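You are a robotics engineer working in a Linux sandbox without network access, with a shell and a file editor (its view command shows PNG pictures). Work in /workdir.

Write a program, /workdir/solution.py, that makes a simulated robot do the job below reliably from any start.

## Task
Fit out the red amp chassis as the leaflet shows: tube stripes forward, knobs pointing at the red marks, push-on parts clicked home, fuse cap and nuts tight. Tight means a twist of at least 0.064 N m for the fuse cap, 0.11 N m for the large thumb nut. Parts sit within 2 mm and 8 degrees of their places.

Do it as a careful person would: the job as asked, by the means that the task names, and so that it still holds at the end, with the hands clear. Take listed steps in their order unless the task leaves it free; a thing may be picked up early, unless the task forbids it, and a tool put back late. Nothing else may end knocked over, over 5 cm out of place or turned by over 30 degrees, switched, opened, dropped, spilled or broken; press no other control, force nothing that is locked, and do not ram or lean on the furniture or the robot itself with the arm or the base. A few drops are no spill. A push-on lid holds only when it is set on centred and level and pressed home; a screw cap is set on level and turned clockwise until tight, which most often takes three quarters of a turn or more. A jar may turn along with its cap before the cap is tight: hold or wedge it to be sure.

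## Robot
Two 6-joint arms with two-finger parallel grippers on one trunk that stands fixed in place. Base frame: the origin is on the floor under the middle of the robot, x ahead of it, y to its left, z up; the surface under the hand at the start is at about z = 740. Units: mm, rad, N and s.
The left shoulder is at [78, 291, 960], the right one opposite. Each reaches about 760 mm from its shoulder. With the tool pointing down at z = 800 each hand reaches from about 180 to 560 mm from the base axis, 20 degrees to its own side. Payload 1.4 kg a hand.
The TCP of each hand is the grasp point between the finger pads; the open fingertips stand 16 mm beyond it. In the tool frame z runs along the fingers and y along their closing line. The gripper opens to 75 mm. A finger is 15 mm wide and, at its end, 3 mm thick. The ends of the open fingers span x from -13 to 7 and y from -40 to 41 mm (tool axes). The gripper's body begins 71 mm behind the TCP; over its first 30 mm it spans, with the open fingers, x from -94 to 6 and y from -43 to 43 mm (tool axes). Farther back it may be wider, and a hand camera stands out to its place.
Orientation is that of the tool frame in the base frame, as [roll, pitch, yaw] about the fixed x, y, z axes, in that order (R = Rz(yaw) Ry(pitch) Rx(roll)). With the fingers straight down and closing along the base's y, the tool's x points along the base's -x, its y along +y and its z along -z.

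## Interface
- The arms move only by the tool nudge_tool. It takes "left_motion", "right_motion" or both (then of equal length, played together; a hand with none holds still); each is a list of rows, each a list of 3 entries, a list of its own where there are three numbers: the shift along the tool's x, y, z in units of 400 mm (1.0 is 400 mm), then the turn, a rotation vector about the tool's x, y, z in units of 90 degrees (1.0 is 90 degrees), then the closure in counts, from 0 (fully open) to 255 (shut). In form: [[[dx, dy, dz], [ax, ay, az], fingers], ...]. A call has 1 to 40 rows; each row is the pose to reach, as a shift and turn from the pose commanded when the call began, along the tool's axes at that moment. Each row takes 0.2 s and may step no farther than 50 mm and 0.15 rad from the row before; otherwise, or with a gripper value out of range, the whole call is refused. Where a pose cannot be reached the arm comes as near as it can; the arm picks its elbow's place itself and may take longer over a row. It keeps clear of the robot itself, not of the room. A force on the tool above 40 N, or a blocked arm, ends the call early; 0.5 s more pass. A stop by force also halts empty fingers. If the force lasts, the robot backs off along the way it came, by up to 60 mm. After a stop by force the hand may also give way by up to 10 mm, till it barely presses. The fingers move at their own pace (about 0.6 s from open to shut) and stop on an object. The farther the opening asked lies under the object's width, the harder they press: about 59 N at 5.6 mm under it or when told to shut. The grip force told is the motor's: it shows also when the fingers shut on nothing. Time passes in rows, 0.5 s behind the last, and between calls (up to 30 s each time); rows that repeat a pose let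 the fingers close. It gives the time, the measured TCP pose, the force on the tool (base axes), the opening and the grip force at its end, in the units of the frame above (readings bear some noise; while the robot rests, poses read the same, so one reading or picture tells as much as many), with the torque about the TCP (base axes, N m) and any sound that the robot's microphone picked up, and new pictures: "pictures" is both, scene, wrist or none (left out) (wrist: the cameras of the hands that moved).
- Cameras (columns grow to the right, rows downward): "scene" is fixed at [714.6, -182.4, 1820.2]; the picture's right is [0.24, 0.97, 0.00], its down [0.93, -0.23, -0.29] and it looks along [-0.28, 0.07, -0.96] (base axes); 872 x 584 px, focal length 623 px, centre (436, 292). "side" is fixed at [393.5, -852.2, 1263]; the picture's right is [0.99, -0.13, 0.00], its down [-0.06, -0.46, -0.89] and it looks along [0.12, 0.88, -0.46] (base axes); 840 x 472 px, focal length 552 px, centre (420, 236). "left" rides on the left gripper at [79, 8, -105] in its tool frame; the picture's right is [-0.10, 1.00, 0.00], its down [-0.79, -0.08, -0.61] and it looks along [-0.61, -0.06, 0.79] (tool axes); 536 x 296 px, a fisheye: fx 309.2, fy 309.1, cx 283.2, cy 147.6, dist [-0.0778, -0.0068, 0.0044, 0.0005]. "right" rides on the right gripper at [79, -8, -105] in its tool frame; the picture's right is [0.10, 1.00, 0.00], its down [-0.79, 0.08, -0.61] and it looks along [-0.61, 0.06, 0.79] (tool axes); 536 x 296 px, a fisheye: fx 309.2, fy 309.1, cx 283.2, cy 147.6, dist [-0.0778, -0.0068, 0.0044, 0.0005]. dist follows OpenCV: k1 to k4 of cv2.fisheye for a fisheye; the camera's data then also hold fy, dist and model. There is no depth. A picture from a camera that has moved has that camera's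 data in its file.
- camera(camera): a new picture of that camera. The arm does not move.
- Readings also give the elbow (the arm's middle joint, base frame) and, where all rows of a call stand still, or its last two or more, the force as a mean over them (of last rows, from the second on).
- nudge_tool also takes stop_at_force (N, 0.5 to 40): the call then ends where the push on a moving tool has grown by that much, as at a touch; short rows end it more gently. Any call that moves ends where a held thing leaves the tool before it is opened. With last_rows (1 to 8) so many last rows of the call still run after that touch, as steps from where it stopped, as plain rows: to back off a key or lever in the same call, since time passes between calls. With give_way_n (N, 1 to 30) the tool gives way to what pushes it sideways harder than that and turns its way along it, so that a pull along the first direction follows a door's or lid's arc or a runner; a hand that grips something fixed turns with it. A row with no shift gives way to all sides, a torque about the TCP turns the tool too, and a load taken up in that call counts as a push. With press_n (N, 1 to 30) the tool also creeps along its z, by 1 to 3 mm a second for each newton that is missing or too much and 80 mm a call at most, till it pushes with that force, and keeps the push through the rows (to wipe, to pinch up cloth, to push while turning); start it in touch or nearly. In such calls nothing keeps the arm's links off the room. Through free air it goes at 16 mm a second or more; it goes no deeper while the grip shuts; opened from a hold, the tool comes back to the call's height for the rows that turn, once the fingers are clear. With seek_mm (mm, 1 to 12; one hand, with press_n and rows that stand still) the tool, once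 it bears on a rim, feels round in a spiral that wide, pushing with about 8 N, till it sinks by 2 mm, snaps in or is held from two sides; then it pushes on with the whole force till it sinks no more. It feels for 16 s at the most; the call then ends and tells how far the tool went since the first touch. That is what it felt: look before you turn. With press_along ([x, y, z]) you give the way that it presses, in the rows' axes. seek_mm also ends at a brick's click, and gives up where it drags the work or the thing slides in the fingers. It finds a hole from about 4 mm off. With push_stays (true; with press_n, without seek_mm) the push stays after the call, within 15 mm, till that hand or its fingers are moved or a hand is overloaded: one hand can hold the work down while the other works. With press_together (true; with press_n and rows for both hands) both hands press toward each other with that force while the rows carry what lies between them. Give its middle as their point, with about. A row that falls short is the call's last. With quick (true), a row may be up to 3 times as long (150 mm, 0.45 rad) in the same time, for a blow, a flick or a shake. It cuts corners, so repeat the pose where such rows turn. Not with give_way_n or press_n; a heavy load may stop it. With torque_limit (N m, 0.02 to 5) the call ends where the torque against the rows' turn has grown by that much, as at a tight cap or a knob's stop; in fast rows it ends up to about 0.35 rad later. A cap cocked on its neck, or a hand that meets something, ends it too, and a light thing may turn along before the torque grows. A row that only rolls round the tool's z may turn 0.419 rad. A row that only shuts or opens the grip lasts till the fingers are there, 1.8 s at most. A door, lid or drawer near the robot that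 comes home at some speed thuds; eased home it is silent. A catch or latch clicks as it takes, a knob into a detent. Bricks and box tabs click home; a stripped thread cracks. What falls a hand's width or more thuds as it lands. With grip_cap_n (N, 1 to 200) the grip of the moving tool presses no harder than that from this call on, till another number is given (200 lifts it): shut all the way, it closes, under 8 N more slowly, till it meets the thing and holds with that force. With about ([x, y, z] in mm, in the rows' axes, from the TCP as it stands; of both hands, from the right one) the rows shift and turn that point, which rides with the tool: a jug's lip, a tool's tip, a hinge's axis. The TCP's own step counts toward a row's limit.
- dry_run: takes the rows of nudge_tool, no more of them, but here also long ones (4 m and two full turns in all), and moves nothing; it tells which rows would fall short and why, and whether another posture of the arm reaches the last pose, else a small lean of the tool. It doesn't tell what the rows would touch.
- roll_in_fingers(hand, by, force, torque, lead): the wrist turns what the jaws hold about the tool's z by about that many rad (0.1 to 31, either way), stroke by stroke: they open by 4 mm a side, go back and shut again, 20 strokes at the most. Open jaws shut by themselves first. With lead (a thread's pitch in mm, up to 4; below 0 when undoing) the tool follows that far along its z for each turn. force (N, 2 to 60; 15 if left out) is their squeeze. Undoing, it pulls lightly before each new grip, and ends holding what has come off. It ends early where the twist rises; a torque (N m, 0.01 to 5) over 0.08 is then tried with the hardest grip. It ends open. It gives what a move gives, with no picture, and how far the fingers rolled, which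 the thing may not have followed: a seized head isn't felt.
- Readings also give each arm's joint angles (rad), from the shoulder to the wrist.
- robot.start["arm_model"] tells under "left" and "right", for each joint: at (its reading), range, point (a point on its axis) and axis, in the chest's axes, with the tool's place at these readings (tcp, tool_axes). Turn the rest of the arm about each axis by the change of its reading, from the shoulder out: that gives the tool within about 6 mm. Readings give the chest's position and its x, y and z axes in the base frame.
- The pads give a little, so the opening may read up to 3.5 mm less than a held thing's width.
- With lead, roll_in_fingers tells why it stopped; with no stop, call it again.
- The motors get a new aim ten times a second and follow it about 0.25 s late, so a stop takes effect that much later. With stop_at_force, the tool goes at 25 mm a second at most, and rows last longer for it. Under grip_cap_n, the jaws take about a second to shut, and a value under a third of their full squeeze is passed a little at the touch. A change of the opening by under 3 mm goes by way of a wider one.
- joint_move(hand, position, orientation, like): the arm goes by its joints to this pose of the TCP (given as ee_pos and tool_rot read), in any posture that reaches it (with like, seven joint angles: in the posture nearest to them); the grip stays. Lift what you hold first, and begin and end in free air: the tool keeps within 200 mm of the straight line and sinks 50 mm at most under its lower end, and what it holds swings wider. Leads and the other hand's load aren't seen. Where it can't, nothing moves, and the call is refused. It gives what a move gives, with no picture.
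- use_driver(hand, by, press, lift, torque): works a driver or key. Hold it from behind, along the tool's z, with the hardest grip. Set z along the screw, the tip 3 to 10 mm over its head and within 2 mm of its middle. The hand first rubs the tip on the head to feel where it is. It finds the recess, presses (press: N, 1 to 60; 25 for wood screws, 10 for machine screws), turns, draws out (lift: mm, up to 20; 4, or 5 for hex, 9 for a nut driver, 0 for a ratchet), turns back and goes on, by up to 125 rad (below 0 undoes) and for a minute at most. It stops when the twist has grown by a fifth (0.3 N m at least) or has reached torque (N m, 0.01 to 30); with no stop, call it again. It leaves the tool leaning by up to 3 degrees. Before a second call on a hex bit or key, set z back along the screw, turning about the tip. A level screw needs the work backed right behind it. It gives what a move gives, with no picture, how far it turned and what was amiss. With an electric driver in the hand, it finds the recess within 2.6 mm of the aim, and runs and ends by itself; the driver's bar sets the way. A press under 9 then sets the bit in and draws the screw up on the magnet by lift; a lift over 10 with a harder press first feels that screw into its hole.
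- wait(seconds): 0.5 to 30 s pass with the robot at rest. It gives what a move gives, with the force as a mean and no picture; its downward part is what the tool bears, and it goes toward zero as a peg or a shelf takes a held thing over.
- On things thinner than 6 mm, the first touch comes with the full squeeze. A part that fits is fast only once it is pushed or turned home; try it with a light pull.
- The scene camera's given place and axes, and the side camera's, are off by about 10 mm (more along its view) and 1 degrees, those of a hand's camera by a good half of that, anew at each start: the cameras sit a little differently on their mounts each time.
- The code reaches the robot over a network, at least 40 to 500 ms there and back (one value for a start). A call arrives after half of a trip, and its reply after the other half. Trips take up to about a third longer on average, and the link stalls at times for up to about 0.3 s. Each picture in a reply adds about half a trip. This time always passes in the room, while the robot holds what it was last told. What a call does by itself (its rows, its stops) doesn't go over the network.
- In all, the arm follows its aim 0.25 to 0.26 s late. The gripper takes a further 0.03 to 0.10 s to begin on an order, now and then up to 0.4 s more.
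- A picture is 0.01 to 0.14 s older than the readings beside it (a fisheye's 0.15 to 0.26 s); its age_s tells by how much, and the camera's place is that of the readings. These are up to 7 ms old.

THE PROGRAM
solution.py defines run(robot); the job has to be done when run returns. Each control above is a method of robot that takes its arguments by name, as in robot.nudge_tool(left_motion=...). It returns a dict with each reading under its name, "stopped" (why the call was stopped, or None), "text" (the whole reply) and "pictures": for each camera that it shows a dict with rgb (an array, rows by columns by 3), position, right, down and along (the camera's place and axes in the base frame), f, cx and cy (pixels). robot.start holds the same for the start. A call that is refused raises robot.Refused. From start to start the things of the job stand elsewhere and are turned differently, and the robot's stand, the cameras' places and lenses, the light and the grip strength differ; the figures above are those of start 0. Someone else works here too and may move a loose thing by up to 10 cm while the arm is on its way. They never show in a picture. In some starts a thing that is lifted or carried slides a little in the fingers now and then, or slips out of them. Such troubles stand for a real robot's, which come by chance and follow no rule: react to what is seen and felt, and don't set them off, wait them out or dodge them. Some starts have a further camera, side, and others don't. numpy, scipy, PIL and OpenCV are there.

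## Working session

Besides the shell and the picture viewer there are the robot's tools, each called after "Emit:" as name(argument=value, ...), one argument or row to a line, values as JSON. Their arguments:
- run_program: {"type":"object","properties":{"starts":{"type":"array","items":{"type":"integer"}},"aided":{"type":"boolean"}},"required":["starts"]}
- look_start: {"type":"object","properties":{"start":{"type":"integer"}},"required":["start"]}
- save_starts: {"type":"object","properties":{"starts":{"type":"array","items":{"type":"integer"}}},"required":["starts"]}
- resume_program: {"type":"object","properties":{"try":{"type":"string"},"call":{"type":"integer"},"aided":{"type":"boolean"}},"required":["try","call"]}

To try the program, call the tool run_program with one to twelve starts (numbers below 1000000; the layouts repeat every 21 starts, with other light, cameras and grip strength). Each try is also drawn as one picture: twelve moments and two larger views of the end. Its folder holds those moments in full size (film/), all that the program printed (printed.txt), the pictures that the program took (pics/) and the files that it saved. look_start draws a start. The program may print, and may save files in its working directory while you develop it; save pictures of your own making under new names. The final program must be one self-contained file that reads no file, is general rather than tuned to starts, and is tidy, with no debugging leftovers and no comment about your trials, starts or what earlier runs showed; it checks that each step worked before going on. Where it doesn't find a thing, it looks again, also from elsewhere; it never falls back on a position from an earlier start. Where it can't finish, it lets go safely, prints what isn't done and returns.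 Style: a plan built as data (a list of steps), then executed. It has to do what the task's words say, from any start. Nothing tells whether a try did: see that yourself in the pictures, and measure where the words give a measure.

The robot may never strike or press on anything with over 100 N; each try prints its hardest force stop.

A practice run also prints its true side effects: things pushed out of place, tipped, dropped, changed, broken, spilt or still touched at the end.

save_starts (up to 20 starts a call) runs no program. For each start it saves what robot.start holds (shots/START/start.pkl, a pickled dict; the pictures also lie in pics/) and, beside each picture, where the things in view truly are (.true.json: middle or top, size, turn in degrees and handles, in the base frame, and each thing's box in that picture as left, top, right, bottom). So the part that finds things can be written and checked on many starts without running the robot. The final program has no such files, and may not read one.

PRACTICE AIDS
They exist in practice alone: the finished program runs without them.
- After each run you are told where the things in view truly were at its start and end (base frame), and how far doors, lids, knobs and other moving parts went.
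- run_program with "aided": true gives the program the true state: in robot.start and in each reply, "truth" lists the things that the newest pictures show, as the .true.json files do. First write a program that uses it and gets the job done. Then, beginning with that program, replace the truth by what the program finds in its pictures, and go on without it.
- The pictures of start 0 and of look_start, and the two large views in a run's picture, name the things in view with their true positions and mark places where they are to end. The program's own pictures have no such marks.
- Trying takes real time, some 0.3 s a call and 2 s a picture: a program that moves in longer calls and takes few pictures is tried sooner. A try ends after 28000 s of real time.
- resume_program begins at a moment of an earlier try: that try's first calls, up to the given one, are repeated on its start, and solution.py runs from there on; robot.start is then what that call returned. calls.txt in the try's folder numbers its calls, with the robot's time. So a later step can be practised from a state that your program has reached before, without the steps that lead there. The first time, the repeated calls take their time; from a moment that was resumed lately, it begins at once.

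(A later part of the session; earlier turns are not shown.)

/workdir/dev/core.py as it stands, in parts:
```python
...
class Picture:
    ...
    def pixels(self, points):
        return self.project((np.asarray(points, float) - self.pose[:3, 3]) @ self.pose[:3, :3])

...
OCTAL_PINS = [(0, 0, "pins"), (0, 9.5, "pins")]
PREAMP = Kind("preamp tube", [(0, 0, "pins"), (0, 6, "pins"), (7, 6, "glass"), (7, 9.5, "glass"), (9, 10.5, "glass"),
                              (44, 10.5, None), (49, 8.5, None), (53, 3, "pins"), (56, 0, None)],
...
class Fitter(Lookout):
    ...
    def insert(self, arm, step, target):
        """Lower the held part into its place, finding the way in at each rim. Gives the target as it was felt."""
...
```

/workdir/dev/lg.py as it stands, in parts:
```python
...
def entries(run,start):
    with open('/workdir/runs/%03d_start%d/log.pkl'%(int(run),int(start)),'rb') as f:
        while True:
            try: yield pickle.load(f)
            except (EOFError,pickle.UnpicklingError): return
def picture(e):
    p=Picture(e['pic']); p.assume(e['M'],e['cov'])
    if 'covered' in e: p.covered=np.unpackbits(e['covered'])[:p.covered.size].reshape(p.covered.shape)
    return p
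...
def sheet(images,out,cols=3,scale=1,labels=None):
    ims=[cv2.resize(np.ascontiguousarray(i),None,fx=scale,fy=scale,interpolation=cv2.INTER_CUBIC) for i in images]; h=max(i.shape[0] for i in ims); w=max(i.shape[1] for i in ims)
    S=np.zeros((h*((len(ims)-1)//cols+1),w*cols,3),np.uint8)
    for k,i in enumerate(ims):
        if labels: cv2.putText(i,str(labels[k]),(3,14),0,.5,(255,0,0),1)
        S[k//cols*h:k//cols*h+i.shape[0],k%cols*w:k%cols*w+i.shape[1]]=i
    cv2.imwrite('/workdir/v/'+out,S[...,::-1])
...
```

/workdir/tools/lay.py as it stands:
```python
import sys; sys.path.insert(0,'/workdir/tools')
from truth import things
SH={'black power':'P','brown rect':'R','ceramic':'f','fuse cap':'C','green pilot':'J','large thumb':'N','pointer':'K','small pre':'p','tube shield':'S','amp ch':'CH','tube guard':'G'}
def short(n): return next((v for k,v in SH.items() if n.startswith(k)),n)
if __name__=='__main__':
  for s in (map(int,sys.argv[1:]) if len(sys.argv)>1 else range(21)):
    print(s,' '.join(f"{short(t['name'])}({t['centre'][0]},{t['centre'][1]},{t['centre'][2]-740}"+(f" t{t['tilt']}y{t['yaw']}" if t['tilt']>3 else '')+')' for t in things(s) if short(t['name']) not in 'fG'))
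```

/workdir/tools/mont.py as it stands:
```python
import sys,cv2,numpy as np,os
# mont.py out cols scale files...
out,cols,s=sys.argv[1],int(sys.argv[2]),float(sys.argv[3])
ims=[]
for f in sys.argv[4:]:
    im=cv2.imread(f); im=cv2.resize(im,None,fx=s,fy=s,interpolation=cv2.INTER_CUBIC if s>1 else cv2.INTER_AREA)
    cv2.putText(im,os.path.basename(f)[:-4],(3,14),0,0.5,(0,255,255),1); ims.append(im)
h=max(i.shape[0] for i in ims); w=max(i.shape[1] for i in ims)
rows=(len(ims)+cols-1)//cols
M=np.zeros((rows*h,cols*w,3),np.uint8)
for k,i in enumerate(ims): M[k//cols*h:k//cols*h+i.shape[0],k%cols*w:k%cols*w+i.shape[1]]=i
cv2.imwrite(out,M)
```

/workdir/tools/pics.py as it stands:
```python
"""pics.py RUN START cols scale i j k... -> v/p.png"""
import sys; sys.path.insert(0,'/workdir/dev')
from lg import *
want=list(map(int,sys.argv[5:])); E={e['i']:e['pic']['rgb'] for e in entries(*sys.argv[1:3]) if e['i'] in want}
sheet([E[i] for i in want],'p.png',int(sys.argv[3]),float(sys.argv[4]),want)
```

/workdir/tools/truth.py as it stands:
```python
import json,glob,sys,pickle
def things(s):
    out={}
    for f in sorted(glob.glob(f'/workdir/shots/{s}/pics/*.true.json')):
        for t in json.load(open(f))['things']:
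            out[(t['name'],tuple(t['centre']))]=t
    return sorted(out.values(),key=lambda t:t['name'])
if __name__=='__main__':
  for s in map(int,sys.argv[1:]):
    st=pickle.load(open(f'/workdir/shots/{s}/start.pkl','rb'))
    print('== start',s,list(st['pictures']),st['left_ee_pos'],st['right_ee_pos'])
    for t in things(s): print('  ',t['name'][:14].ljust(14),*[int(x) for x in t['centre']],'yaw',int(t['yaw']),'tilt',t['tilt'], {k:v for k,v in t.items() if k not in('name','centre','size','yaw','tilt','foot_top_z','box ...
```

```bash
cd /workdir && python3 tools/lay.py | cut -c1-420
```

```text
0 CH(510.0,-5.0,101.0) P(640.0,-160.0,15.0 t92y5.0) P(642.0,-270.0,43.0) R(496.0,-358.0,26.0 t78y144.0) C(407.0,-220.0,20.0) J(328.0,-357.0,18.0) N(290.0,-221.0,5.0) K(301.0,226.0,19.0) K(372.0,313.0,19.0) K(466.0,348.0,19.0) p(540.0,230.0,40.0) p(557.0,378.0,28.0) S(373.0,413.0,33.0) S(321.0,141.0,42.0)
1 CH(410.0,-105.0,101.0) P(511.0,-342.0,52.0) P(507.0,-423.0,52.0) R(341.0,-447.0,27.0 t87y68.0) C(290.0,-323.0,20.0) J(402.0,-492.0,9.0) N(237.0,-328.0,14.0) K(283.0,124.0,19.0) K(216.0,146.0,19.0) K(239.0,274.0,10.0) p(479.0,157.0,20.0 t90y-162.0) p(413.0,267.0,28.0) S(309.0,289.0,14.0 t90y-1.0) S(224.0,79.0,42.0)
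2 CH(510.0,-55.0,101.0) P(488.0,-321.0,24.0 t92y-91.0) P(604.0,-355.0,52.0) R(431.0,-403.0,26.0 t78y-180.0) C(410.0,-290.0,20.0) J(607.0,-272.0,18.0) N(331.0,-218.0,14.0) K(377.0,179.0,19.0) K(287.0,190.0,13.0 t29y173.0) K(418.0,267.0,19.0) p(504.0,217.0,37.0) p(546.0,281.0,37.0) S(338.0,101.0,42.0) S(408.0,323.0,33.0)
3 CH(408.0,27.0,101.0) P(535.0,-219.0,43.0) P(446.0,-391.0,19.0 t101y-56.0) R(411.0,-389.0,21.0 t100y0.0) C(349.0,-204.0,20.0) J(570.0,-329.0,8.0 t49y54.0) N(247.0,-150.0,14.0) K(251.0,171.0,19.0) K(314.0,254.0,19.0) K(246.0,290.0,19.0) p(435.0,254.0,26.0 t69y-172.0) p(421.0,342.0,37.0) S(518.0,228.0,42.0) S(338.0,329.0,42.0)
4 CH(410.0,45.0,101.0) P(460.0,-190.0,54.0) P(460.0,-265.0,54.0) R(396.0,-310.0,26.0 t82y125.0) C(331.0,-246.0,20.0) J(548.0,-157.0,9.0 t180y-13.0) N(210.0,-101.0,14.0) K(217.0,275.0,19.0) K(320.0,335.0,19.0) K(236.0,352.0,19.0) p(446.0,308.0,37.0) p(456.0,389.0,37.0) S(447.0,448.0,33.0) S(317.0,446.0,33.0)
5 CH(410.0,45.0,101.0) P(580.0,-181.0,15.0 t93y90.0) P(388.0,-224.0,24.0 t92y-130.0) R(350.0,-345.0,18.0 t87y117.0) C(312.0,-152.0,20.0) J(281.0,-111.0,18.0) N(238.0,-104.0,14.0) K(263.0,251.0,19.0) K(282.0,300.0,19.0) K(305.0,497.0,10.0) p(401.0,267.0,37.0) p(417.0,327.0,37.0) S(493.0,358.0,42.0) S(587.0,358.0,33.0)
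6 CH(460.0,-55.0,101.0) P(544.0,-282.0,52.0) P(562.0,-338.0,52.0) R(415.0,-404.0,27.0 t87y-102.0) C(391.0,-263.0,20.0) J(287.0,-350.0,18.0) N(265.0,-244.0,14.0) K(350.0,168.0,19.0) K(295.0,208.0,19.0) K(317.0,350.0,10.0) p(485.0,218.0,37.0) p(485.0,347.0,28.0) S(540.0,213.0,42.0) S(431.0,349.0,33.0)
7 CH(510.0,95.0,101.0) P(597.0,-164.0,52.0) P(642.0,-241.0,43.0) R(456.0,-324.0,18.0 t87y49.0) C(450.0,-129.0,20.0) J(411.0,-297.0,9.0) N(356.0,-88.0,14.0) K(278.0,300.0,10.0) K(362.0,324.0,19.0) K(276.0,369.0,11.0 t90y-100.0) p(516.0,333.0,37.0) p(536.0,452.0,37.0) S(654.0,292.0,14.0 t90y-119.0) S(433.0,495.0,33.0)
8 CH(560.0,-5.0,101.0) P(610.0,-240.0,54.0) P(661.0,-344.0,52.0) R(565.0,-366.0,26.0 t78y160.0) C(425.0,-276.0,20.0) J(686.0,-171.0,9.0) N(360.0,-169.0,14.0) K(366.0,215.0,19.0) K(509.0,262.0,19.0) K(420.0,373.0,11.0 t90y156.0) p(621.0,235.0,37.0) p(587.0,341.0,37.0) S(560.0,227.0,42.0) S(468.0,331.0,42.0)
9 CH(560.0,-5.0,101.0) P(693.0,-285.0,43.0) P(709.0,-324.0,16.0 t92y-109.0) R(511.0,-345.0,27.0 t87y57.0) C(437.0,-291.0,20.0) J(716.0,-298.0,8.0 t90y-25.0) N(417.0,-217.0,14.0) K(389.0,194.0,19.0) K(365.0,248.0,19.0) K(395.0,318.0,19.0) p(588.0,265.0,37.0) p(570.0,332.0,37.0) S(736.0,160.0,33.0) S(484.0,197.0,42.0)
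10 CH(510.0,-5.0,101.0) P(631.0,-276.0,43.0) P(644.0,-337.0,43.0) R(588.0,-438.0,18.0 t87y121.0) C(428.0,-201.0,20.0) J(524.0,-377.0,9.0 t137y88.0) N(388.0,-185.0,14.0) K(354.0,180.0,19.0) K(424.0,207.0,19.0) K(351.0,274.0,19.0) p(582.0,195.0,19.0 t90y47.0) p(524.0,260.0,37.0) S(402.0,314.0,42.0) S(586.0,329.0,42.0)
11 CH(560.0,45.0,101.0) P(549.0,-155.0,24.0 t92y-104.0) P(681.0,-239.0,43.0) R(462.0,-228.0,27.0 t87y47.0) C(412.0,-140.0,20.0) J(455.0,-149.0,18.0) N(372.0,-146.0,14.0) K(354.0,285.0,19.0) K(482.0,332.0,19.0) K(337.0,355.0,10.0) p(540.0,322.0,19.0 t90y113.0) p(586.0,421.0,28.0) S(388.0,362.0,42.0) S(631.0,319.0,42.0)
12 CH(510.0,45.0,101.0) P(650.0,-164.0,19.0 t101y107.0) P(504.0,-393.0,15.0 t93y88.0) R(441.0,-280.0,27.0 t86y175.0) C(397.0,-153.0,20.0) J(507.0,-420.0,8.0 t90y-32.0) N(334.0,-135.0,14.0) K(353.0,219.0,19.0) K(412.0,289.0,19.0) K(464.0,391.0,19.0) p(540.0,280.0,40.0) p(540.0,393.0,37.0) S(622.0,439.0,14.0 t90y-15.0) S(354.0,437.0,33.0)
13 CH(460.0,95.0,101.0) P(643.0,-162.0,15.0 t92y-167.0) P(498.0,-292.0,20.0 t101y174.0) R(372.0,-366.0,18.0 t87y-130.0) C(342.0,-115.0,20.0) J(260.0,-189.0,18.0) N(294.0,-126.0,14.0) K(217.0,276.0,9.0 t110y138.0) K(322.0,332.0,19.0) K(272.0,366.0,19.0) p(490.0,330.0,40.0) p(508.0,415.0,37.0) S(556.0,363.0,42.0) S(610.0,179.0,33.0)
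14 CH(560.0,95.0,101.0) P(701.0,-129.0,15.0 t92y-83.0) P(610.0,-215.0,54.0) R(421.0,-194.0,27.0 t87y22.0) C(471.0,-100.0,20.0) J(665.0,-206.0,18.0) N(384.0,-48.0,14.0) K(384.0,280.0,19.0) K(473.0,362.0,19.0) K(490.0,449.0,19.0) p(619.0,324.0,37.0) p(601.0,493.0,28.0) S(436.0,267.0,42.0) S(408.0,487.0,33.0)
15 CH(510.0,-5.0,101.0) P(599.0,-251.0,52.0) P(560.0,-315.0,54.0) R(460.0,-241.0,27.0 t87y19.0) C(419.0,-219.0,20.0) J(429.0,-385.0,9.0) N(280.0,-215.0,5.0) N(350.0,-265.0,14.0) K(382.0,173.0,19.0) K(282.0,212.0,10.0) K(312.0,303.0,19.0) p(517.0,221.0,37.0) p(512.0,314.0,37.0) S(462.0,397.0,33.0) S(341.0,393.0,14.0 t90y-23.0)
16 CH(510.0,45.0,101.0) P(652.0,-151.0,43.0) P(653.0,-242.0,43.0) R(519.0,-333.0,21.0 t102y20.0) C(453.0,-153.0,20.0) J(303.0,-273.0,18.0) N(366.0,-142.0,14.0) K(316.0,252.0,19.0) K(324.0,348.0,19.0) K(285.0,409.0,10.0) p(525.0,383.0,37.0) p(568.0,431.0,28.0) S(465.0,389.0,42.0) S(658.0,349.0,14.0 t90y-82.0)
17 CH(460.0,95.0,101.0) P(598.0,-195.0,43.0) P(472.0,-296.0,15.0 t92y131.0) R(439.0,-282.0,52.0) C(382.0,-159.0,20.0) J(401.0,-105.0,18.0) N(356.0,-104.0,14.0) K(407.0,293.0,19.0) K(216.0,325.0,9.0 t110y34.0) K(264.0,394.0,19.0) p(499.0,304.0,37.0) p(504.0,416.0,37.0) S(276.0,243.0,42.0) S(414.0,452.0,42.0)
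18 CH(510.0,-105.0,101.0) P(560.0,-340.0,54.0) P(572.0,-448.0,52.0) R(509.0,-464.0,27.0 t86y-98.0) C(444.0,-352.0,20.0) J(338.0,-400.0,18.0) N(323.0,-248.0,14.0) K(372.0,111.0,19.0) K(422.0,164.0,19.0) K(322.0,299.0,10.0) p(559.0,162.0,37.0) p(512.0,247.0,37.0) S(364.0,48.0,42.0) S(504.0,185.0,42.0)
19 CH(560.0,-5.0,101.0) P(652.0,-209.0,52.0) P(610.0,-315.0,54.0) R(513.0,-341.0,28.0 t86y-124.0) C(486.0,-245.0,20.0) J(439.0,-179.0,18.0) N(330.0,-189.0,5.0) K(383.0,194.0,19.0) K(472.0,218.0,19.0) K(356.0,290.0,19.0) p(563.0,275.0,37.0) p(609.0,352.0,37.0) S(713.0,256.0,14.0 t90y2.0) S(333.0,6.0,33.0)
20 CH(460.0,45.0,101.0) P(555.0,-162.0,52.0) P(510.0,-265.0,54.0) R(407.0,-290.0,27.0 t87y50.0) C(337.0,-232.0,20.0) J(605.0,-127.0,9.0) N(234.0,-145.0,5.0) K(377.0,275.0,19.0) K(332.0,300.0,19.0) K(265.0,342.0,19.0) p(516.0,293.0,37.0) p(528.0,332.0,37.0) S(388.0,361.0,42.0) S(468.0,449.0,33.0)
```

```bash
cd /workdir/dev && python3 t9.py 20 254 knob -223 246; python3 t9.py 20 256 jewel 138 -202; python3 t9.py 20 260 jewel 126 -166; cd ../v && ls -t | head -3; python3 ../tools/mont.py m.png 1 1 t9_254_kno.png t9_256_jew.png t9_260_jew.png; ls m.png
```

```text
tile ranks [np.int64(13), np.int64(16), np.int64(19), np.int64(24), np.int64(276)]
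[-223.  245.  753.] 29 best [ -4.  -6.  -4.  -9. -16.] [-223.3  245.   753.4] 74.9358449381635
tile ranks [np.int64(22), np.int64(23), np.int64(151), np.int64(176), np.int64(218), np.int64(292)]
[ 138. -202.  749.] 180 best [4. 3. 1. 1. 3.] [ 137.  -202.   749.5] 0.0
tile ranks [np.int64(0), np.int64(1), np.int64(2), np.int64(3)]
[ 126. -166.  749.] 0 best [22. 16. 16.  7. 22.] [ 126.1 -165.5  749.5] 8.537736462515939e-07
t9_260_jew.png
t9_256_jew.png
t9_254_kno.png
m.png
```

View /workdir/v/m.png

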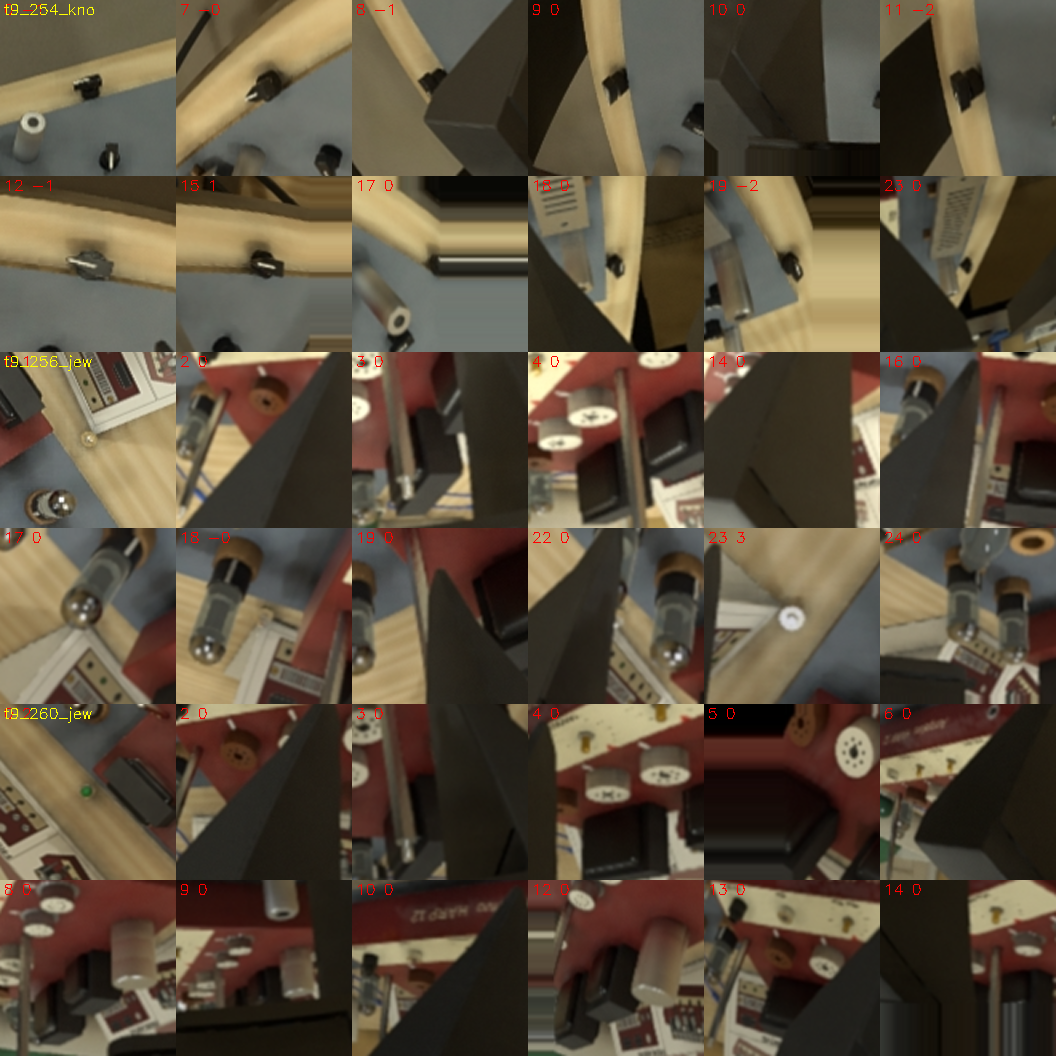

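```bash
cd /workdir && awk '/==== step 1 /,/==== step 2/' runs/020_start257/trace.txt | grep -v "  pic\|settled\|slid\|near " | sed -E 's/ +/ /g; s/preamp tube//g' | cut -c1-170 | head -60
```

```text
 131 303s ==== step 1 second 
 135 314s refined find [ 6.9 282.3 778. ] t0 y-141 p0.22/0.04 | true-est [ 0.1 -0.3 -1. ] t0 y-34
 137 323s refined find [ 7. 282.4 778.1] t0 y174 p0.34/0.07 | true-est [ 0. -0.4 -1.1] t0 y-34
 139 327s refined find [ 6.9 282.4 778. ] t0 y-36 p0.81/0.80 | true-est [ 0.1 -0.4 -1. ] t0 y-34
 139 327s inspected [ 7.2 282.7 777. ] t0 y1 -> [ 6.9 282.4 778. ] t0 y-36 p0.81/0.80 | true-est [ 0.1 -0.4 -1. ] t0 y-34 score 15
 139 327s plan pick left cost 0.0 final True width 21 tool pitch 0 to [-55. 300. 749.] t0 grasp at [-3. 0. 34.] pick pitch 0
 143 333s refined fit [ 7.1 282.4 779.1] t0 y-36 p0.81/0.80 | true-est [-0.1 -0.4 -2.1] t0 y-34
 147 342s shut 45 N open 20.1
 148 343s plan carry left cost 0.0 final True width 21 tool pitch 0 to [-55. 300. 749.] t0
 151 348s held [-55.2 299.7 797.2] t0 y8 p0.80/0.75 | true-est [-0.8 -0.7 -2.2] t0 y10 open 20.1
 162 363s refined find [-55.2 299.9 777.9] t0 y13 p0.69/0.65 | true-est [ 0.2 0.1 -0.9] t0 y10
 164 368s refined find [-55.2 299.9 778. ] t0 y13 p0.14/0.14 | true-est [ 0.2 0.1 -1. ] t0 y10
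 166 372s refined find [-55.3 299.9 778.1] t0 y13 p0.21/0.20 | true-est [ 0.3 0.1 -1.1] t0 y10
 166 372s inspected [-55.5 300.8 777. ] t0 y8 -> [-55.3 299.9 778.1] t0 y13 p0.21/0.20 | true-est [ 0.3 0.1 -1.1] t0 y10 score 15
 166 372s plan pick left cost 0.0 final True width 21 tool pitch 0 to [-55. 300. 749.] t0 grasp at [-3. 0. 26.] pick pitch 0
 170 381s refined fit [-55.5 299.9 778.6] t0 y13 p0.21/0.20 | true-est [ 0.5 0.1 -1.6] t0 y10
 173 388s shut 45 N open 20.0
 174 389s plan carry left cost 0.0 final True width 21 tool pitch 0 to [-55. 300. 749.] t0
 177 393s held [-55.8 299.2 796.3] t0 y8 p0.21/0.19 | true-est [-0.2 -0.2 -1.3] t0 y5 open 20.0
 188 411s refined find [-55.1 299.5 778.1] t0 y9 p0.24/0.20 | true-est [ 0.1 0.5 -1.1] t0 y5
 190 421s refined find [-55.2 299.5 778.2] t0 y9 p0.25/0.21 | true-est [ 0.2 0.5 -1.2] t0 y5
 192 426s refined find [-55.3 299.6 778.2] t0 y6 p0.46/0.45 | true-est [ 0.3 0.4 -1.2] t0 y5
 192 426s inspected [-55.8 299.6 777. ] t0 y8 -> [-55.3 299.6 778.2] t0 y6 p0.46/0.45 | true-est [ 0.3 0.4 -1.2] t0 y5 score 19
 192 426s plan pick left cost 0.0 final True width 21 tool pitch 0 to [-55. 300. 749.] t0 grasp at [-3. 0. 26.] pick pitch 0
 196 432s refined fit [-55.5 299.6 778.7] t0 y7 p0.46/0.45 | true-est [ 0.5 0.4 -1.7] t0 y5
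 199 438s shut 45 N open 19.5
 200 440s plan carry left cost 0.0 final True width 21 tool pitch 0 to [-55. 300. 749.] t0
 203 443s held [-54.9 299.8 797.1] t0 y8 p0.46/0.41 | true-est [-0.1 0.2 -1.1] t0 y7 open 19.5
 215 461s refined find [-56. 300.3 777.9] t0 y-166 p0.69/0.14 | true-est [-0. -0.3 -0.9] t0 y7
 217 467s refined find [-55.9 300.3 778.2] t0 y-169 p0.71/0.15 | true-est [-0.1 -0.3 -1.2] t0 y7
 219 476s refined find [-55.9 300.2 778.1] t0 y-169 p0.73/0.15 | true-est [-0.1 -0.2 -1.1] t0 y7
 219 476s inspected [-57. 300.6 777. ] t0 y8 -> [-55.9 300.2 778.1] t0 y-169 p0.73/0.15 | true-est [-0.1 -0.2 -1.1] t0 y7 score 13
 219 476s plan pick left cost 0.0 final True width 21 tool pitch 0 to [-55. 300. 749.] t0 grasp at [-0.8 -2.9 26. ] pick pitch 0
 223 488s refined fit [-55.7 300. 778.2] t0 y-170 p0.73/0.15 | true-est [-0.3 0. -1.2] t0 y6
 226 495s shut 45 N open 19.5
 227 496s plan carry left cost 0.0 final True width 21 tool pitch 0 to [-55. 300. 749.] t0
 230 508s held [-55. 299.9 797.2] t0 y8 p0.72/0.15 | true-est [-0. 0.1 -1.2] t1 y-176 open 19.5
 241 525s refined find [-55. 300.2 777.8] t0 y-176 p0.35/0.23 | true-est [ 0. -0.2 -0.8] t0 y-176
 243 532s refined find [-55. 300.3 778. ] t0 y-176 p0.37/0.24 | true-est [-0. -0.3 -1. ] t0 y-176
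 245 538s refined find [-55. 300.3 778. ] t0 y-176 p0.65/0.43 | true-est [ 0. -0.3 -1. ] t0 y-176
 245 538s inspected [-54.8 299.9 777. ] t0 y8 -> [-55. 300.3 778. ] t0 y-176 p0.65/0.43 | true-est [ 0. -0.3 -1. ] t0 y-176 score 11
 245 538s plan pick left cost 0.0 final True width 21 tool pitch 0 to [-55. 300. 749.] t0 grasp at [-0.8 -2.9 26. ] pick pitch 0
 249 550s refined fit [-54.6 299.8 778.4] t0 y-175 p0.65/0.43 | true-est [-0.4 0.2 -1.4] t0 y-174
 254 561s shut 45 N open 19.2
 255 562s plan carry left cost 0.0 final True width 21 tool pitch 0 to [-55. 300. 749.] t0
 258 573s held [-55.1 300.1 796.6] t0 y8 p0.65/0.40 | true-est [-0.9 0.9 -1.6] t1 y9 open 19.1
 268 588s refined find [-56.4 300.2 777.8] t0 y8 p0.46/0.44 | true-est [ 0.4 -0.2 -0.8] t0 y9
 270 593s refined find [-56.3 300.2 778. ] t0 y8 p0.52/0.49 | true-est [ 0.3 -0.2 -1. ] t0 y9
 272 600s refined find [-56.3 300.1 778. ] t0 y161 p0.47/0.13 | true-est [ 0.3 -0.1 -1. ] t0 y9
 272 600s inspected [-56.3 300.9 777. ] t0 y8 -> [-56.3 300.1 778. ] t0 y161 p0.47/0.13 | true-est [ 0.3 -0.1 -1. ] t0 y9 score 13
 272 600s plan pick left cost 0.0 final True width 21 tool pitch 0 to [-55. 300. 749.] t0 grasp at [ 0.8 -2.9 26. ] pick pitch 0
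 276 612s refined fit [-56.2 300.1 778.3] t0 y161 p0.47/0.13 | true-est [ 0.2 -0.1 -1.3] t0 y9
 279 619s shut 45 N open 19.3
 280 620s plan carry left cost 0.0 final True width 21 tool pitch 0 to [-55. 300. 749.] t0
 284 633s held [-55. 300.3 796.9] t0 y8 p0.47/0.12 | true-est [-1. 0.7 -1.9] t1 y-143 open 19.3
 294 648s refined find [-56.3 300.5 777.9] t0 y-144 p0.29/0.22 | true-est [ 0.3 -0.5 -0.9] t0 y-143
 296 653s refined find [-56.3 300.7 778. ] t0 y-144 p0.48/0.36 | true-est [ 0.3 -0.7 -1. ] t0 y-143
 298 657s refined find [-56.2 300.7 778.1] t0 y-147 p0.43/0.33 | true-est [ 0.2 -0.7 -1.1] t0 y-143
 298 657s inspected [-56. 300.8 777. ] t0 y8 -> [-56.2 300.7 778.1] t0 y-147 p0.43/0.33 | true-est [ 0.2 -0.7 -1.1] t0 y-143 score 13
 298 657s plan pick left cost 0.0 final True width 21 tool pitch 0 to [-55. 300. 749.] t0 grasp at [-2.1 -2.1 26. ] pick pitch 0
```

```bash
cd /workdir && awk '/==== step 3 /,/==== step 4/' runs/020_start259/trace.txt | grep -v "  pic\|settled\|slid\|near " | sed -E 's/ +/ /g' | cut -c1-170 | head -40; echo; awk '/==== step 11 /,/==== step 12/' runs/020_start260/trace.txt | grep -v "  pic\|settled" | sed -E 's/ +/ /g' | cut -c1-170 | head -40
```

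```text
 193 448s ==== step 3 second shield
 200 466s inspected shield[ 61.1 469.5 754. ] t89 y-26 -> None
 211 493s sorted; missing [] guard[-166.8 0.6 766.5] t0 y-180 436; rectifier[ -53.6 -419.2 759.2] t85 y-43 196; dish[ 93. -416.9 770.2] t0 y-84 146; power tube[ 132.7 -33
 217 510s inspected shield[ 88.3 475.6 755.1] t93 y178 -> None
 226 528s sorted; missing [] guard[-166.8 0.6 766.5] t0 y-180 436; rectifier[ -53.6 -419.2 759.2] t85 y-43 196; dish[ 93. -416.9 770.2] t0 y-84 146; power tube[ 132.7 -33
 232 544s refined find shield[104.7 463.6 753.2] t90 y2 p0.87/0.87 | true-est [ 39.3 -266.6 0.8] t90 y-29
 232 544s inspected shield[127.3 476.3 754.7] t92 y0 -> shield[104.7 463.6 753.2] t90 y2 p0.87/0.87 | true-est [ 39.3 -266.6 0.8] t90 y-29 score 9
 232 544s plan pick left cost 13.6 final False width 28 FETCH grasp at [11.7 1.5 22.2] pick pitch 31
 236 559s ## second shield: it is no longer where it was
 243 573s refined find shield[ 66.8 467. 760. ] t77 y-14 p0.50/0.50 | true-est [ 77.2 -270. -6. ] t90 y-29
 245 580s refined find shield[ 66.7 467. 759.9] t77 y-14 p0.75/0.75 | true-est [ 77.3 -270. -5.9] t90 y-29
 247 583s refined find shield[ 66.8 467.5 760.1] t77 y-14 p0.88/0.88 | true-est [ 77.2 -270.5 -6.1] t90 y-29
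 247 583s inspected shield[104.7 463.6 753.2] t90 y2 -> shield[ 66.8 467.5 760.1] t77 y-14 p0.88/0.88 | true-est [ 77.2 -270.5 -6.1] t90 y-29 score 19
 247 583s plan pick left cost 16.0 final False width 27 tool pitch 0 to [-53.5 271.4 762. ] t90 grasp at [-4.9 -4.9 52.2] pick pitch 36
 251 591s refined fit shield[ 65.3 467. 759.3] t77 y-15 p0.88/0.88 | true-est [ 78.7 -270. -5.3] t90 y-29
 255 600s shut 45 N open 0.0
 257 603s ## second shield: it did not come up in the fingers
 264 621s inspected shield[ 65.3 467. 759.3] t77 y-15 -> None
 275 645s sorted; missing ['shield'] guard[-166.8 0.6 766.5] t0 y-180 436; rectifier[ -53.6 -419.2 759.2] t85 y-43 196; dish[ 93. -416.9 770.2] t0 y-84 146; power tube[ 1
 285 669s sorted; missing [] guard[-166.8 0.6 766.5] t0 y-180 436; rectifier[ -53.6 -419.2 759.2] t85 y-43 196; dish[ 93. -416.9 770.2] t0 y-84 146; power tube[ 132.7 -33
 291 683s refined find shield[ 89.6 478.2 761.3] t75 y-9 p0.59/0.59 | true-est [ 54.4 -281.2 -7.3] t90 y-29
 293 690s refined find shield[ 89.5 478.3 761.3] t76 y-9 p0.59/0.59 | true-est [ 54.5 -281.3 -7.3] t90 y-29
 295 695s refined find shield[ 89.4 478.1 761.4] t76 y-9 p0.82/0.82 | true-est [ 54.6 -281.1 -7.4] t90 y-29
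 295 695s inspected shield[136.1 487.7 756. ] t86 y-10 -> shield[ 89.4 478.1 761.4] t76 y-9 p0.82/0.82 | true-est [ 54.6 -281.1 -7.4] t90 y-29 score 27
 295 695s plan pick left cost 17.1 final False width 28 FETCH grasp at [ -7.1 -10.9 53.5] pick pitch 62
 299 705s refined fit shield[ 88.4 477.8 761.4] t76 y-10 p0.82/0.82 | true-est [ 55.6 -280.8 -7.4] t90 y-29
 303 714s shut 45 N open 0.0
 305 717s ## second shield: it did not come up in the fingers
 312 734s inspected shield[ 88.4 477.8 761.4] t76 y-10 -> None
 323 759s sorted; missing ['shield'] guard[-166.8 0.6 766.5] t0 y-180 436; rectifier[ -53.6 -419.2 759.2] t85 y-43 196; dish[ 93. -416.9 770.2] t0 y-84 146; power tube[ 1
 331 781s sorted; missing ['shield'] guard[-166.8 0.6 766.5] t0 y-180 436; rectifier[ -53.6 -419.2 759.2] t85 y-43 196; dish[ 93. -416.9 770.2] t0 y-84 146; power tube[ 1
 371 862s sorted; missing [] rectifier[ -54. -418.7 758.8] t87 y-45 278; guard[-166.7 -0.3 766.5] t0 y-0 196; dish[ 93.3 -415.3 770.2] t0 y-84 130; power tube[ 132.9 -335
 377 903s refined find shield[ 70.6 -466.1 760.5] t103 y-164 p0.50/0.50 | true-est [-80.6 556.1 78.5] t0 y-73
 379 910s refined find shield[ 70.6 -465.8 760.6] t102 y-165 p0.50/0.50 | true-est [-80.6 555.8 78.4] t0 y-73
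 381 912s refined find shield[ 70.6 -466.2 760.6] t102 y-165 p0.50/0.50 | true-est [-80.6 556.2 78.4] t0 y-73
 381 912s inspected shield[ 55.8 -458.3 754.7] t93 y101 -> shield[ 70.6 -466.2 760.6] t102 y-165 p0.50/0.50 | true-est [-80.6 556.2 78.4] t0 y-73 score 14
 381 912s ## second shield: no way to take the shield
 387 930s refined find shield[ 90.3 -442. 753.5] t90 y-107 p0.50/0.50 | true-est [-100.3 532. 85.5] t0 y-73
 389 936s refined find shield[ 90.3 -442. 753.5] t90 y-107 p0.50/0.50 | true-est [-100.3 532. 85.5] t0 y-73
 391 942s refined find shield[ 90.1 -442. 753.6] t90 y-107 p0.50/0.50 | true-est [-100.1 532. 85.4] t0 y-73

 817 1871s ==== step 11 pilot jewel
 822 1882s refined find jewel[ 125.7 -166. 749.2] t0 y20 | true-est [ 0.3 0. -0.2] t0 y-137
 822 1882s inspected jewel[ 126.4 -165.3 749.5] t0 y-14 -> jewel[ 125.7 -166. 749.2] t0 y20 | true-est [ 0.3 0. -0.2] t0 y-137 score 14
 822 1882s plan pick right cost 43.1 final False width 20 FETCH grasp at [-7.9 -2.7 21.9] pick pitch 40
 826 1890s near fit jewel score 10.7 [-0.1 0.1 -0.9] [1.9 0.4 0. ]
 826 1890s refined fit jewel[ 127.1 -165.3 749.1] t0 y19 | true-est [-1.1 -0.7 -0.1] t0 y-137
 827 1893s slid pick [-2.1 -0.5 -5.3]
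 831 1901s shut 45 N open 16.1
 835 1907s slid let_go [ 8.5 -0.2 10.5]
 835 1907s ## pilot jewel: it did not come up in the fingers
 842 1917s inspected jewel[ 127.1 -165.3 749.1] t0 y19 -> None
 853 1938s sorted; missing ['rectifier', 'jewel'] guard[-167.7 0. 766.5] t0 y0 191; dish[ 94.8 -415.2 770.2] t0 y-97 88; thumb nut[-174. -275.4 754.5] t0 y-29 81; fuse ca
 859 1957s sorted; missing ['rectifier', 'jewel'] guard[-167.7 0. 766.5] t0 y0 191; dish[ 94.8 -415.2 770.2] t0 y-97 88; thumb nut[-174. -275.4 754.5] t0 y-29 81; fuse ca
 898 2039s sorted; missing ['rectifier'] guard[-166.7 -0.3 766.5] t0 y0 259; dish[ 94.9 -414.6 770.2] t0 y-5 90; thumb nut[-174. -276.2 754.5] t0 y-3 83; fuse cap[-135.2 
 904 2083s inspected jewel[-101.9 -300.3 758.5] t0 y8 -> None
 919 2112s sorted; missing ['rectifier'] guard[-166.7 -0.3 766.5] t0 y0 259; dish[ 94.9 -414.6 770.2] t0 y-5 90; thumb nut[-200.2 -163.4 754.5] t0 y-25 61; thumb nut[-174
 925 2143s inspected jewel[-101.8 -299.6 758.5] t0 y8 -> None
 965 2231s sorted; missing ['rectifier'] guard[-166.7 0.7 766.5] t0 y0 253; dish[ 95.5 -415.7 770.2] t0 y-1 80; thumb nut[-173.7 -276.6 754.5] t0 y-21 76; fuse cap[-134.3
 971 2274s inspected jewel[-100.1 -300.5 758.5] t0 y13 -> None
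 986 2308s sorted; missing ['rectifier'] guard[-166.7 0.7 766.5] t0 y0 253; dish[ 95.5 -415.7 770.2] t0 y-1 80; thumb nut[-199.4 -163.5 754.5] t0 y22 47; thumb nut[-174. 
 986 2308s ## FAILED pilot jewel Lost('cannot find a jewel')
 986 2308s Traceback (most recent call last):
 File "solution.py", line 2597, in run
 try: F.fit(step); note('fitted')
 ~~~~~^^^^^^
 File "solution.py", line 2139, in fit
 part = self.find(step.kind, part, pictures)
 File "solution.py", line 2089, in find
 raise Lost(f"cannot find a {kind.name}")
<run_path>.Lost: cannot find a jewel

 986 2308s ==== step 12 fuse cap
```

```bash
cd /workdir/dev && python3 t9.py 20 259 shield 144 197; grep -n "pic" ../runs/020_start259/trace.txt | awk '$2+0>=228 && $2+0<=252' | cut -c1-80; grep -n "pic" ../runs/020_start257/trace.txt | awk '$2+0>=158 && $2+0<=192' | cut -c1-80
```

```text
tile ranks [np.int64(21), np.int64(46), np.int64(60), np.int64(81), np.int64(98), np.int64(101)]
[144. 197. 754.] 90 best [  3.   7.  -3. -12. -15.] [141.9 197.7 758.1] 82.57765347731798
172: 228  536s   pic 73 left inspect/look_closely moved 0.0deg 0.0mm hand [0. 0.
173: 230  539s   pic 74 left inspect/look_closely moved 0.1deg 0.3mm hand [-0.2 
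174: 232  544s   pic 75 left inspect/look_closely moved 0.1deg 0.9mm hand [-0.1 
177: 232  544s plan pick left cost 13.6 final False width 28 FETCH grasp at [11.
178: 235  559s    settled pick 0.3deg [ 0.2  0.8 -0.9]
179: 236  559s   pic 76 left fit/pick moved 0.1deg 0.4mm hand [0.2 0.4 0.3] chas
182: 239  564s   pic 77 left inspect/look_closely moved 0.0deg 0.0mm hand [-0.  
183: 241  568s   pic 78 left inspect/look_closely moved 0.0deg 0.2mm hand [-0.1 
184: 243  573s   pic 79 left inspect/look_closely moved 0.1deg 0.4mm hand [ 0.3 
186: 245  580s   pic 80 left inspect/look_closely moved 0.2deg 0.2mm hand [ 0.1 
188: 247  583s   pic 81 left inspect/look_closely moved 0.2deg 0.5mm hand [ 0.4 
191: 247  583s plan pick left cost 16.0 final False width 27 tool pitch 0 to [-5
192: 250  591s    settled pick 0.2deg [-0.3  0.6 -0. ]
193: 251  591s   pic 82 left fit/pick moved 0.0deg 0.6mm hand [-0.2  0.3  0.5] c
196: 252  593s    slid pick [-4.5  2.2 -6.7]
124: 159  359s   pic 51 left fit/set_down moved 0.1deg 0.8mm hand [ 0.3 -0.1 -0.
125: 162  363s   pic 52 left inspect/look_closely moved 0.2deg 0.8mm hand [-0.7 
127: 164  368s   pic 53 left inspect/look_closely moved 0.4deg 1.2mm hand [-0.9 
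129: 166  372s   pic 54 left inspect/look_closely moved 0.2deg 0.9mm hand [-0.3 
132: 166  372s plan pick left cost 0.0 final True width 21 tool pitch 0 to [-55.
133: 169  381s    settled pick 0.2deg [-0.4 -0.1 -0.2]
134: 170  381s   pic 55 left fit/pick moved 0.1deg 0.4mm hand [-0.4 -0.3 -0.1] c
137: 171  384s    slid pick [ 0.9 -0.1 -1. ]
138: 172  386s    settled pick 0.2deg [-0.   0.3  0.4]
142: 177  393s   pic 56 left fit/hover moved 0.1deg 0.4mm hand [-0.6 -0.1 -0.2] 
148: 185  404s   pic 57 left fit/set_down moved 0.1deg 0.5mm hand [ 0.7  0.1 -0.
149: 188  411s   pic 58 left inspect/look_closely moved 0.2deg 0.9mm hand [-0.3 
151: 190  421s   pic 59 left inspect/look_closely moved 0.1deg 0.7mm hand [-0.5 
153: 192  426s   pic 60 left inspect/look_closely moved 0.1deg 0.7mm hand [-0.7 
156: 192  426s plan pick left cost 0.0 final True width 21 tool pitch 0 to [-55.
```

```bash
cd /workdir && python3 tools/pics.py 20 259 2 1 73 74 78 81 && mv v/p.png v/p1.png && cat > /tmp/c.py <<'E'
import sys; sys.path.insert(0,'/workdir/dev')
from lg import *
ims=[];lab=[]
for e in entries(20,257):
    if e['i'] in (52,53,54,58,59,60):
        p=picture(e); c=p.pixels(np.array([[-55,300,778.]]))[0]; ims.append(cv2.getRectSubPix(p.rgb,(88,110),tuple(map(float,c)))); lab.append(e['i'])
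sheet(ims,'p2.png',6,2,lab)
E
python3 /tmp/c.py; cd v; python3 - <<'E'
import cv2,numpy as np
I=[cv2.imread(f) for f in('t9_259_shi.png','p1.png','p2.png')]; w=max(i.shape[1] for i in I)
cv2.imwrite('m.png',np.vstack([np.pad(i,((0,0),(0,w-i.shape[1]),(0,0))) for i in I]))
E
```

```text
(no output)
```

View /workdir/v/m.png

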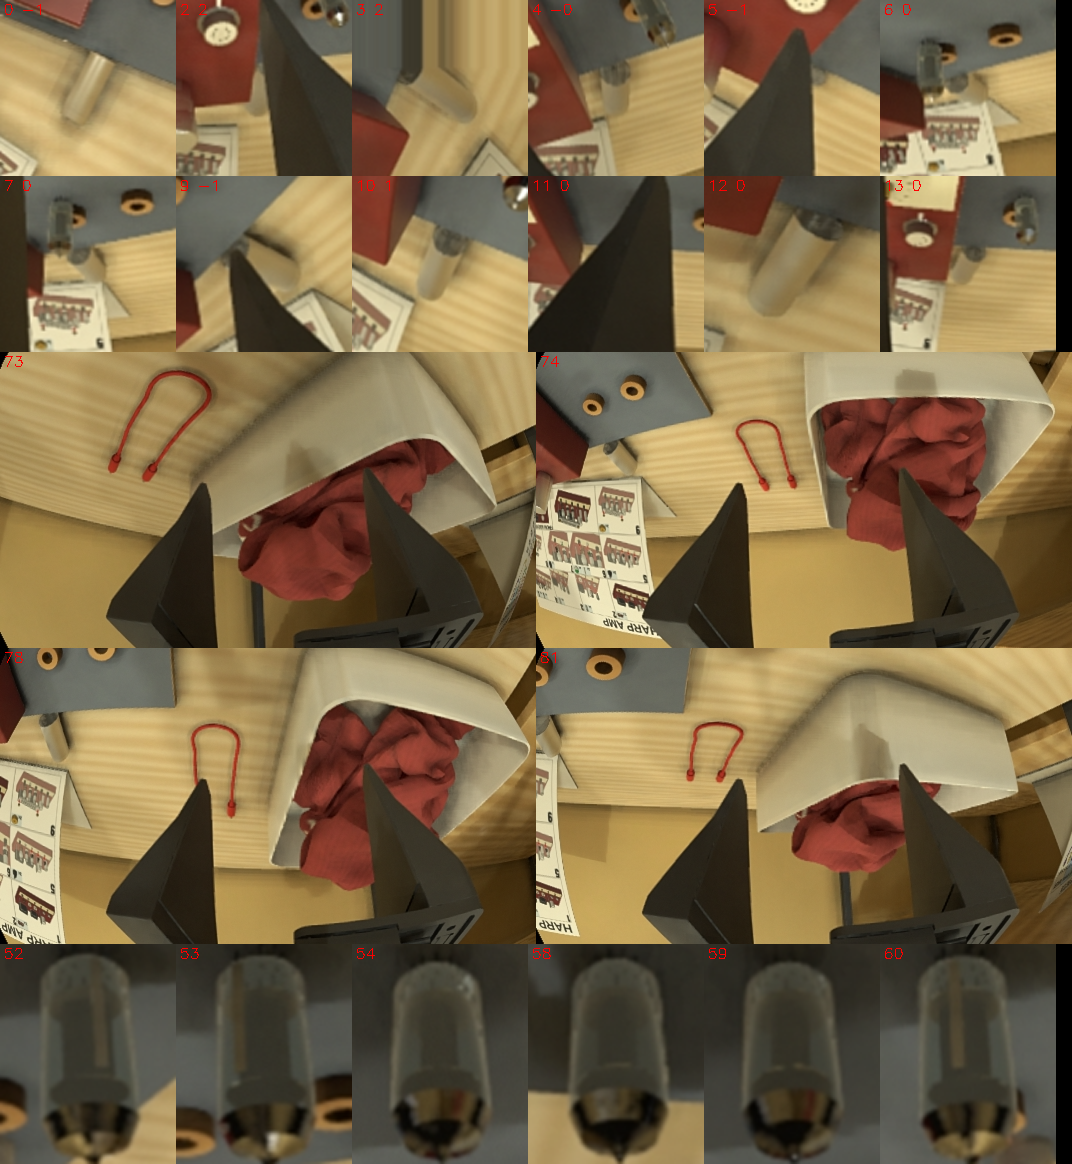

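```bash
cd /workdir; for d in runs/01[4-9]_start* runs/02[0-3]_start*; do [ -f $d/log.pkl ] && s=${d##*start} && echo "$((s%21)) ${d#runs/} $(du -m $d/log.pkl | cut -f1)M $(grep -c 'sorted' $d/trace.txt 2>/dev/null)"; done | sort -n | awk '{a[$1]=a[$1]" "$2"("$3","$4")"} END{for(k=0;k<21;k++) print k,a[k]}'; df -h /workdir | tail -1; cat src/p2_pictures.py | sed -n 1,110p
```

```text
0  015_start105(76M,1) 016_start126(23M,1) 017_start147(44M,1) 019_start168(7M,0) 019_start189(7M,0) 019_start210(7M,0) 019_start231(7M,0) 020_start252(187M,15)
1  015_start106(101M,2) 016_start127(62M,4) 017_start148(36M,1) 020_start253(99M,1)
2  015_start107(69M,7) 020_start254(248M,21)
3  015_start108(37M,2) 020_start255(96M,2)
4  016_start130(66M,7) 017_start151(83M,7) 020_start256(141M,7)
5  016_start131(23M,1) 017_start152(38M,1) 020_start257(173M,3)
6  015_start111(142M,14) 020_start258(90M,2)
7  015_start112(118M,14) 020_start259(170M,8)
8  016_start134(57M,1) 017_start155(47M,1) 020_start260(176M,13)
9  016_start135(33M,1) 017_start156(70M,2)
10  016_start136(18M,0) 017_start157(47M,1)
11  016_start137(79M,8)
12  016_start138(17M,0)
13  016_start139(17M,0) 017_start160(47M,2)
14  016_start140(47M,2) 017_start161(42M,1)
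15  016_start141(17M,0)
16 
17 
18  015_start123(34M,1)
19  015_start124(403M,52)
20 
/dev/vda        252G  8.9G   73G  11% /
# ---------------------------------------------------------------- pictures and edge fitting

COLOURS = dict(red=(110, 35, 28), cream=(190, 175, 115), white=(205, 190, 150), board=(85, 88, 88), mat=(118, 122, 122),
               ring=(175, 115, 58), wood=(185, 150, 90), black=(25, 22, 18), mark=(190, 40, 25),
               ink=(90, 80, 55), shade=(60, 35, 22), bark=(110, 70, 32), hole=(45, 28, 15),
               finger=(45, 42, 32), behind=(150, 130, 90), paper=(205, 185, 145))
POINT, TANGENT, INWARD, CONTRAST, WIDTH = slice(0, 3), slice(3, 6), slice(6, 9), slice(9, 12), 12


def tone(rgb):
    return np.log(np.asarray(rgb, np.float32) + 12)


def edges(points, tangent, inward, inside=None, outside=None, width=0):
    """Samples of a step between two colours (any two, if none is named) or, with a width, of a line."""
    points = np.atleast_2d(points)
    samples = np.zeros((len(points), 13))
    samples[:, POINT], samples[:, TANGENT], samples[:, INWARD], samples[:, WIDTH] = points, tangent, inward, width
    if inside:
        samples[:, CONTRAST] = tone(COLOURS[inside]) - tone(COLOURS[outside])
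    return samples


def straight(start, end, inward, inside=None, outside=None, step=8, width=0):
    start, way = np.array(start, float), np.subtract(end, start)
    count = max(1, round(length(way) / step))
    return edges(start + (np.arange(count)[:, None] + .5) / count * way, unit(way), inward, inside, outside, width)


def spokes(count, first=0):
    angles = first + np.arange(count) * 2 * np.pi / count
    return np.c_[np.cos(angles), np.sin(angles), np.zeros(count)]


def circle(centre, radius, inside=None, outside=None, count=20):
    out = spokes(count)
    return edges(centre + radius * out, np.cross([0, 0, 1], out), -out, inside, outside)


def sample(image, pixels):
    grid = pixels.reshape(-1, 2).astype(np.float32)
    grid = np.pad(grid, ((0, -len(grid) % 512), (0, 0))).reshape(-1, 512, 2)
    if not len(grid):
        return np.zeros(pixels.shape[:-1] + image.shape[2:], np.float32)
    values = cv2.remap(image, grid, None, cv2.INTER_LINEAR, borderMode=cv2.BORDER_REPLICATE)
    return values.reshape((-1,) + image.shape[2:])[:pixels.size // 2].reshape(pixels.shape[:-1] + image.shape[2:])


class Picture:
    """One picture, its lens and the present estimate of its camera's pose."""

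    def __init__(self, data):
        self.rgb, self.focal, self.fisheye = data["rgb"], data["f"], list(data.get("dist", []))
        self.centre = np.array([data["cx"], data["cy"]])
        self.told = framed(np.transpose([data["right"], data["down"], data["along"]]), data["position"])
        self.size = np.array(self.rgb.shape[1::-1])
        self.sharp = cv2.GaussianBlur(tone(self.rgb), (0, 0), .6)
        self.covered = np.zeros(self.rgb.shape[:2], np.uint8)
        self.assume(self.told, spread(1, 12))

    def assume(self, pose, cov):
        self.pose, self.cov = self.guess, self.guess_cov = pose, cov

    def shrunk(self, factor):
        small = copy.copy(self)
        small.rgb, small.covered = (cv2.resize(image, None, fx=factor, fy=factor, interpolation=cv2.INTER_AREA)
                                    for image in (self.rgb, self.covered))
        small.focal, small.centre, small.size = self.focal * factor, (self.centre + .5) * factor - .5, np.array(small.rgb.shape[1::-1])
        small.sharp = cv2.GaussianBlur(tone(small.rgb), (0, 0), .5)
        return small

    def project(self, points):
        """The pixels of points given in the camera's frame."""
        if not self.fisheye:
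            return points[..., :2] / np.maximum(points[..., 2:], 1) * self.focal + self.centre
        radius = np.hypot(points[..., 0], points[..., 1]) + 1e-9
        angle = np.arctan2(radius, points[..., 2])
        return points[..., :2] * (self.focal * angle * self.bending(angle) / radius)[..., None] + self.centre

    def bending(self, angle):
        return np.polyval([*self.fisheye[::-1], 1], np.minimum(angle ** 2, 2.5))

    def pixels(self, points):
        return self.project((np.asarray(points, float) - self.pose[:3, 3]) @ self.pose[:3, :3])

    def rays(self, pixels):
        flat = (np.asarray(pixels, float) - self.centre) / self.focal
        radius = length(flat) + 1e-12
        angle = np.arctan(radius)
        if self.fisheye:
            for _ in range(8):
                angle = radius / self.bending(angle)
        rays = np.concatenate([flat * (np.sin(angle) / radius)[..., None], np.cos(angle)[..., None]], -1)
        return rays @ self.pose[:3, :3].T

    def hits(self, pixels, height):
        rays = self.rays(pixels)
        return self.pose[:3, 3] + rays * (height - self.pose[2, 3]) / np.minimum(rays[..., 2:], -1e-3)

    def shows(self, pixels):
        inside = ((pixels > 3) & (pixels < self.size - 4)).all(-1)
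        index = np.clip(pixels, 0, self.size - 1).astype(int)
        return inside & (self.covered[index[..., 1], index[..., 0]] == 0)

    def trace(self, samples, seen):
        """For edge samples under the pose(s) seen from the camera: pixel, inward normal, pixels per mm."""
        here, ahead, inward = (self.project(carry(seen, samples[:, POINT] + step))
                               for step in (0, .2 * samples[:, TANGENT], .2 * samples[:, INWARD]))
        normal = unit((ahead - here)[..., ::-1] * [-1, 1])
        scale = (normal * (inward - here)).sum(-1) * 5
```

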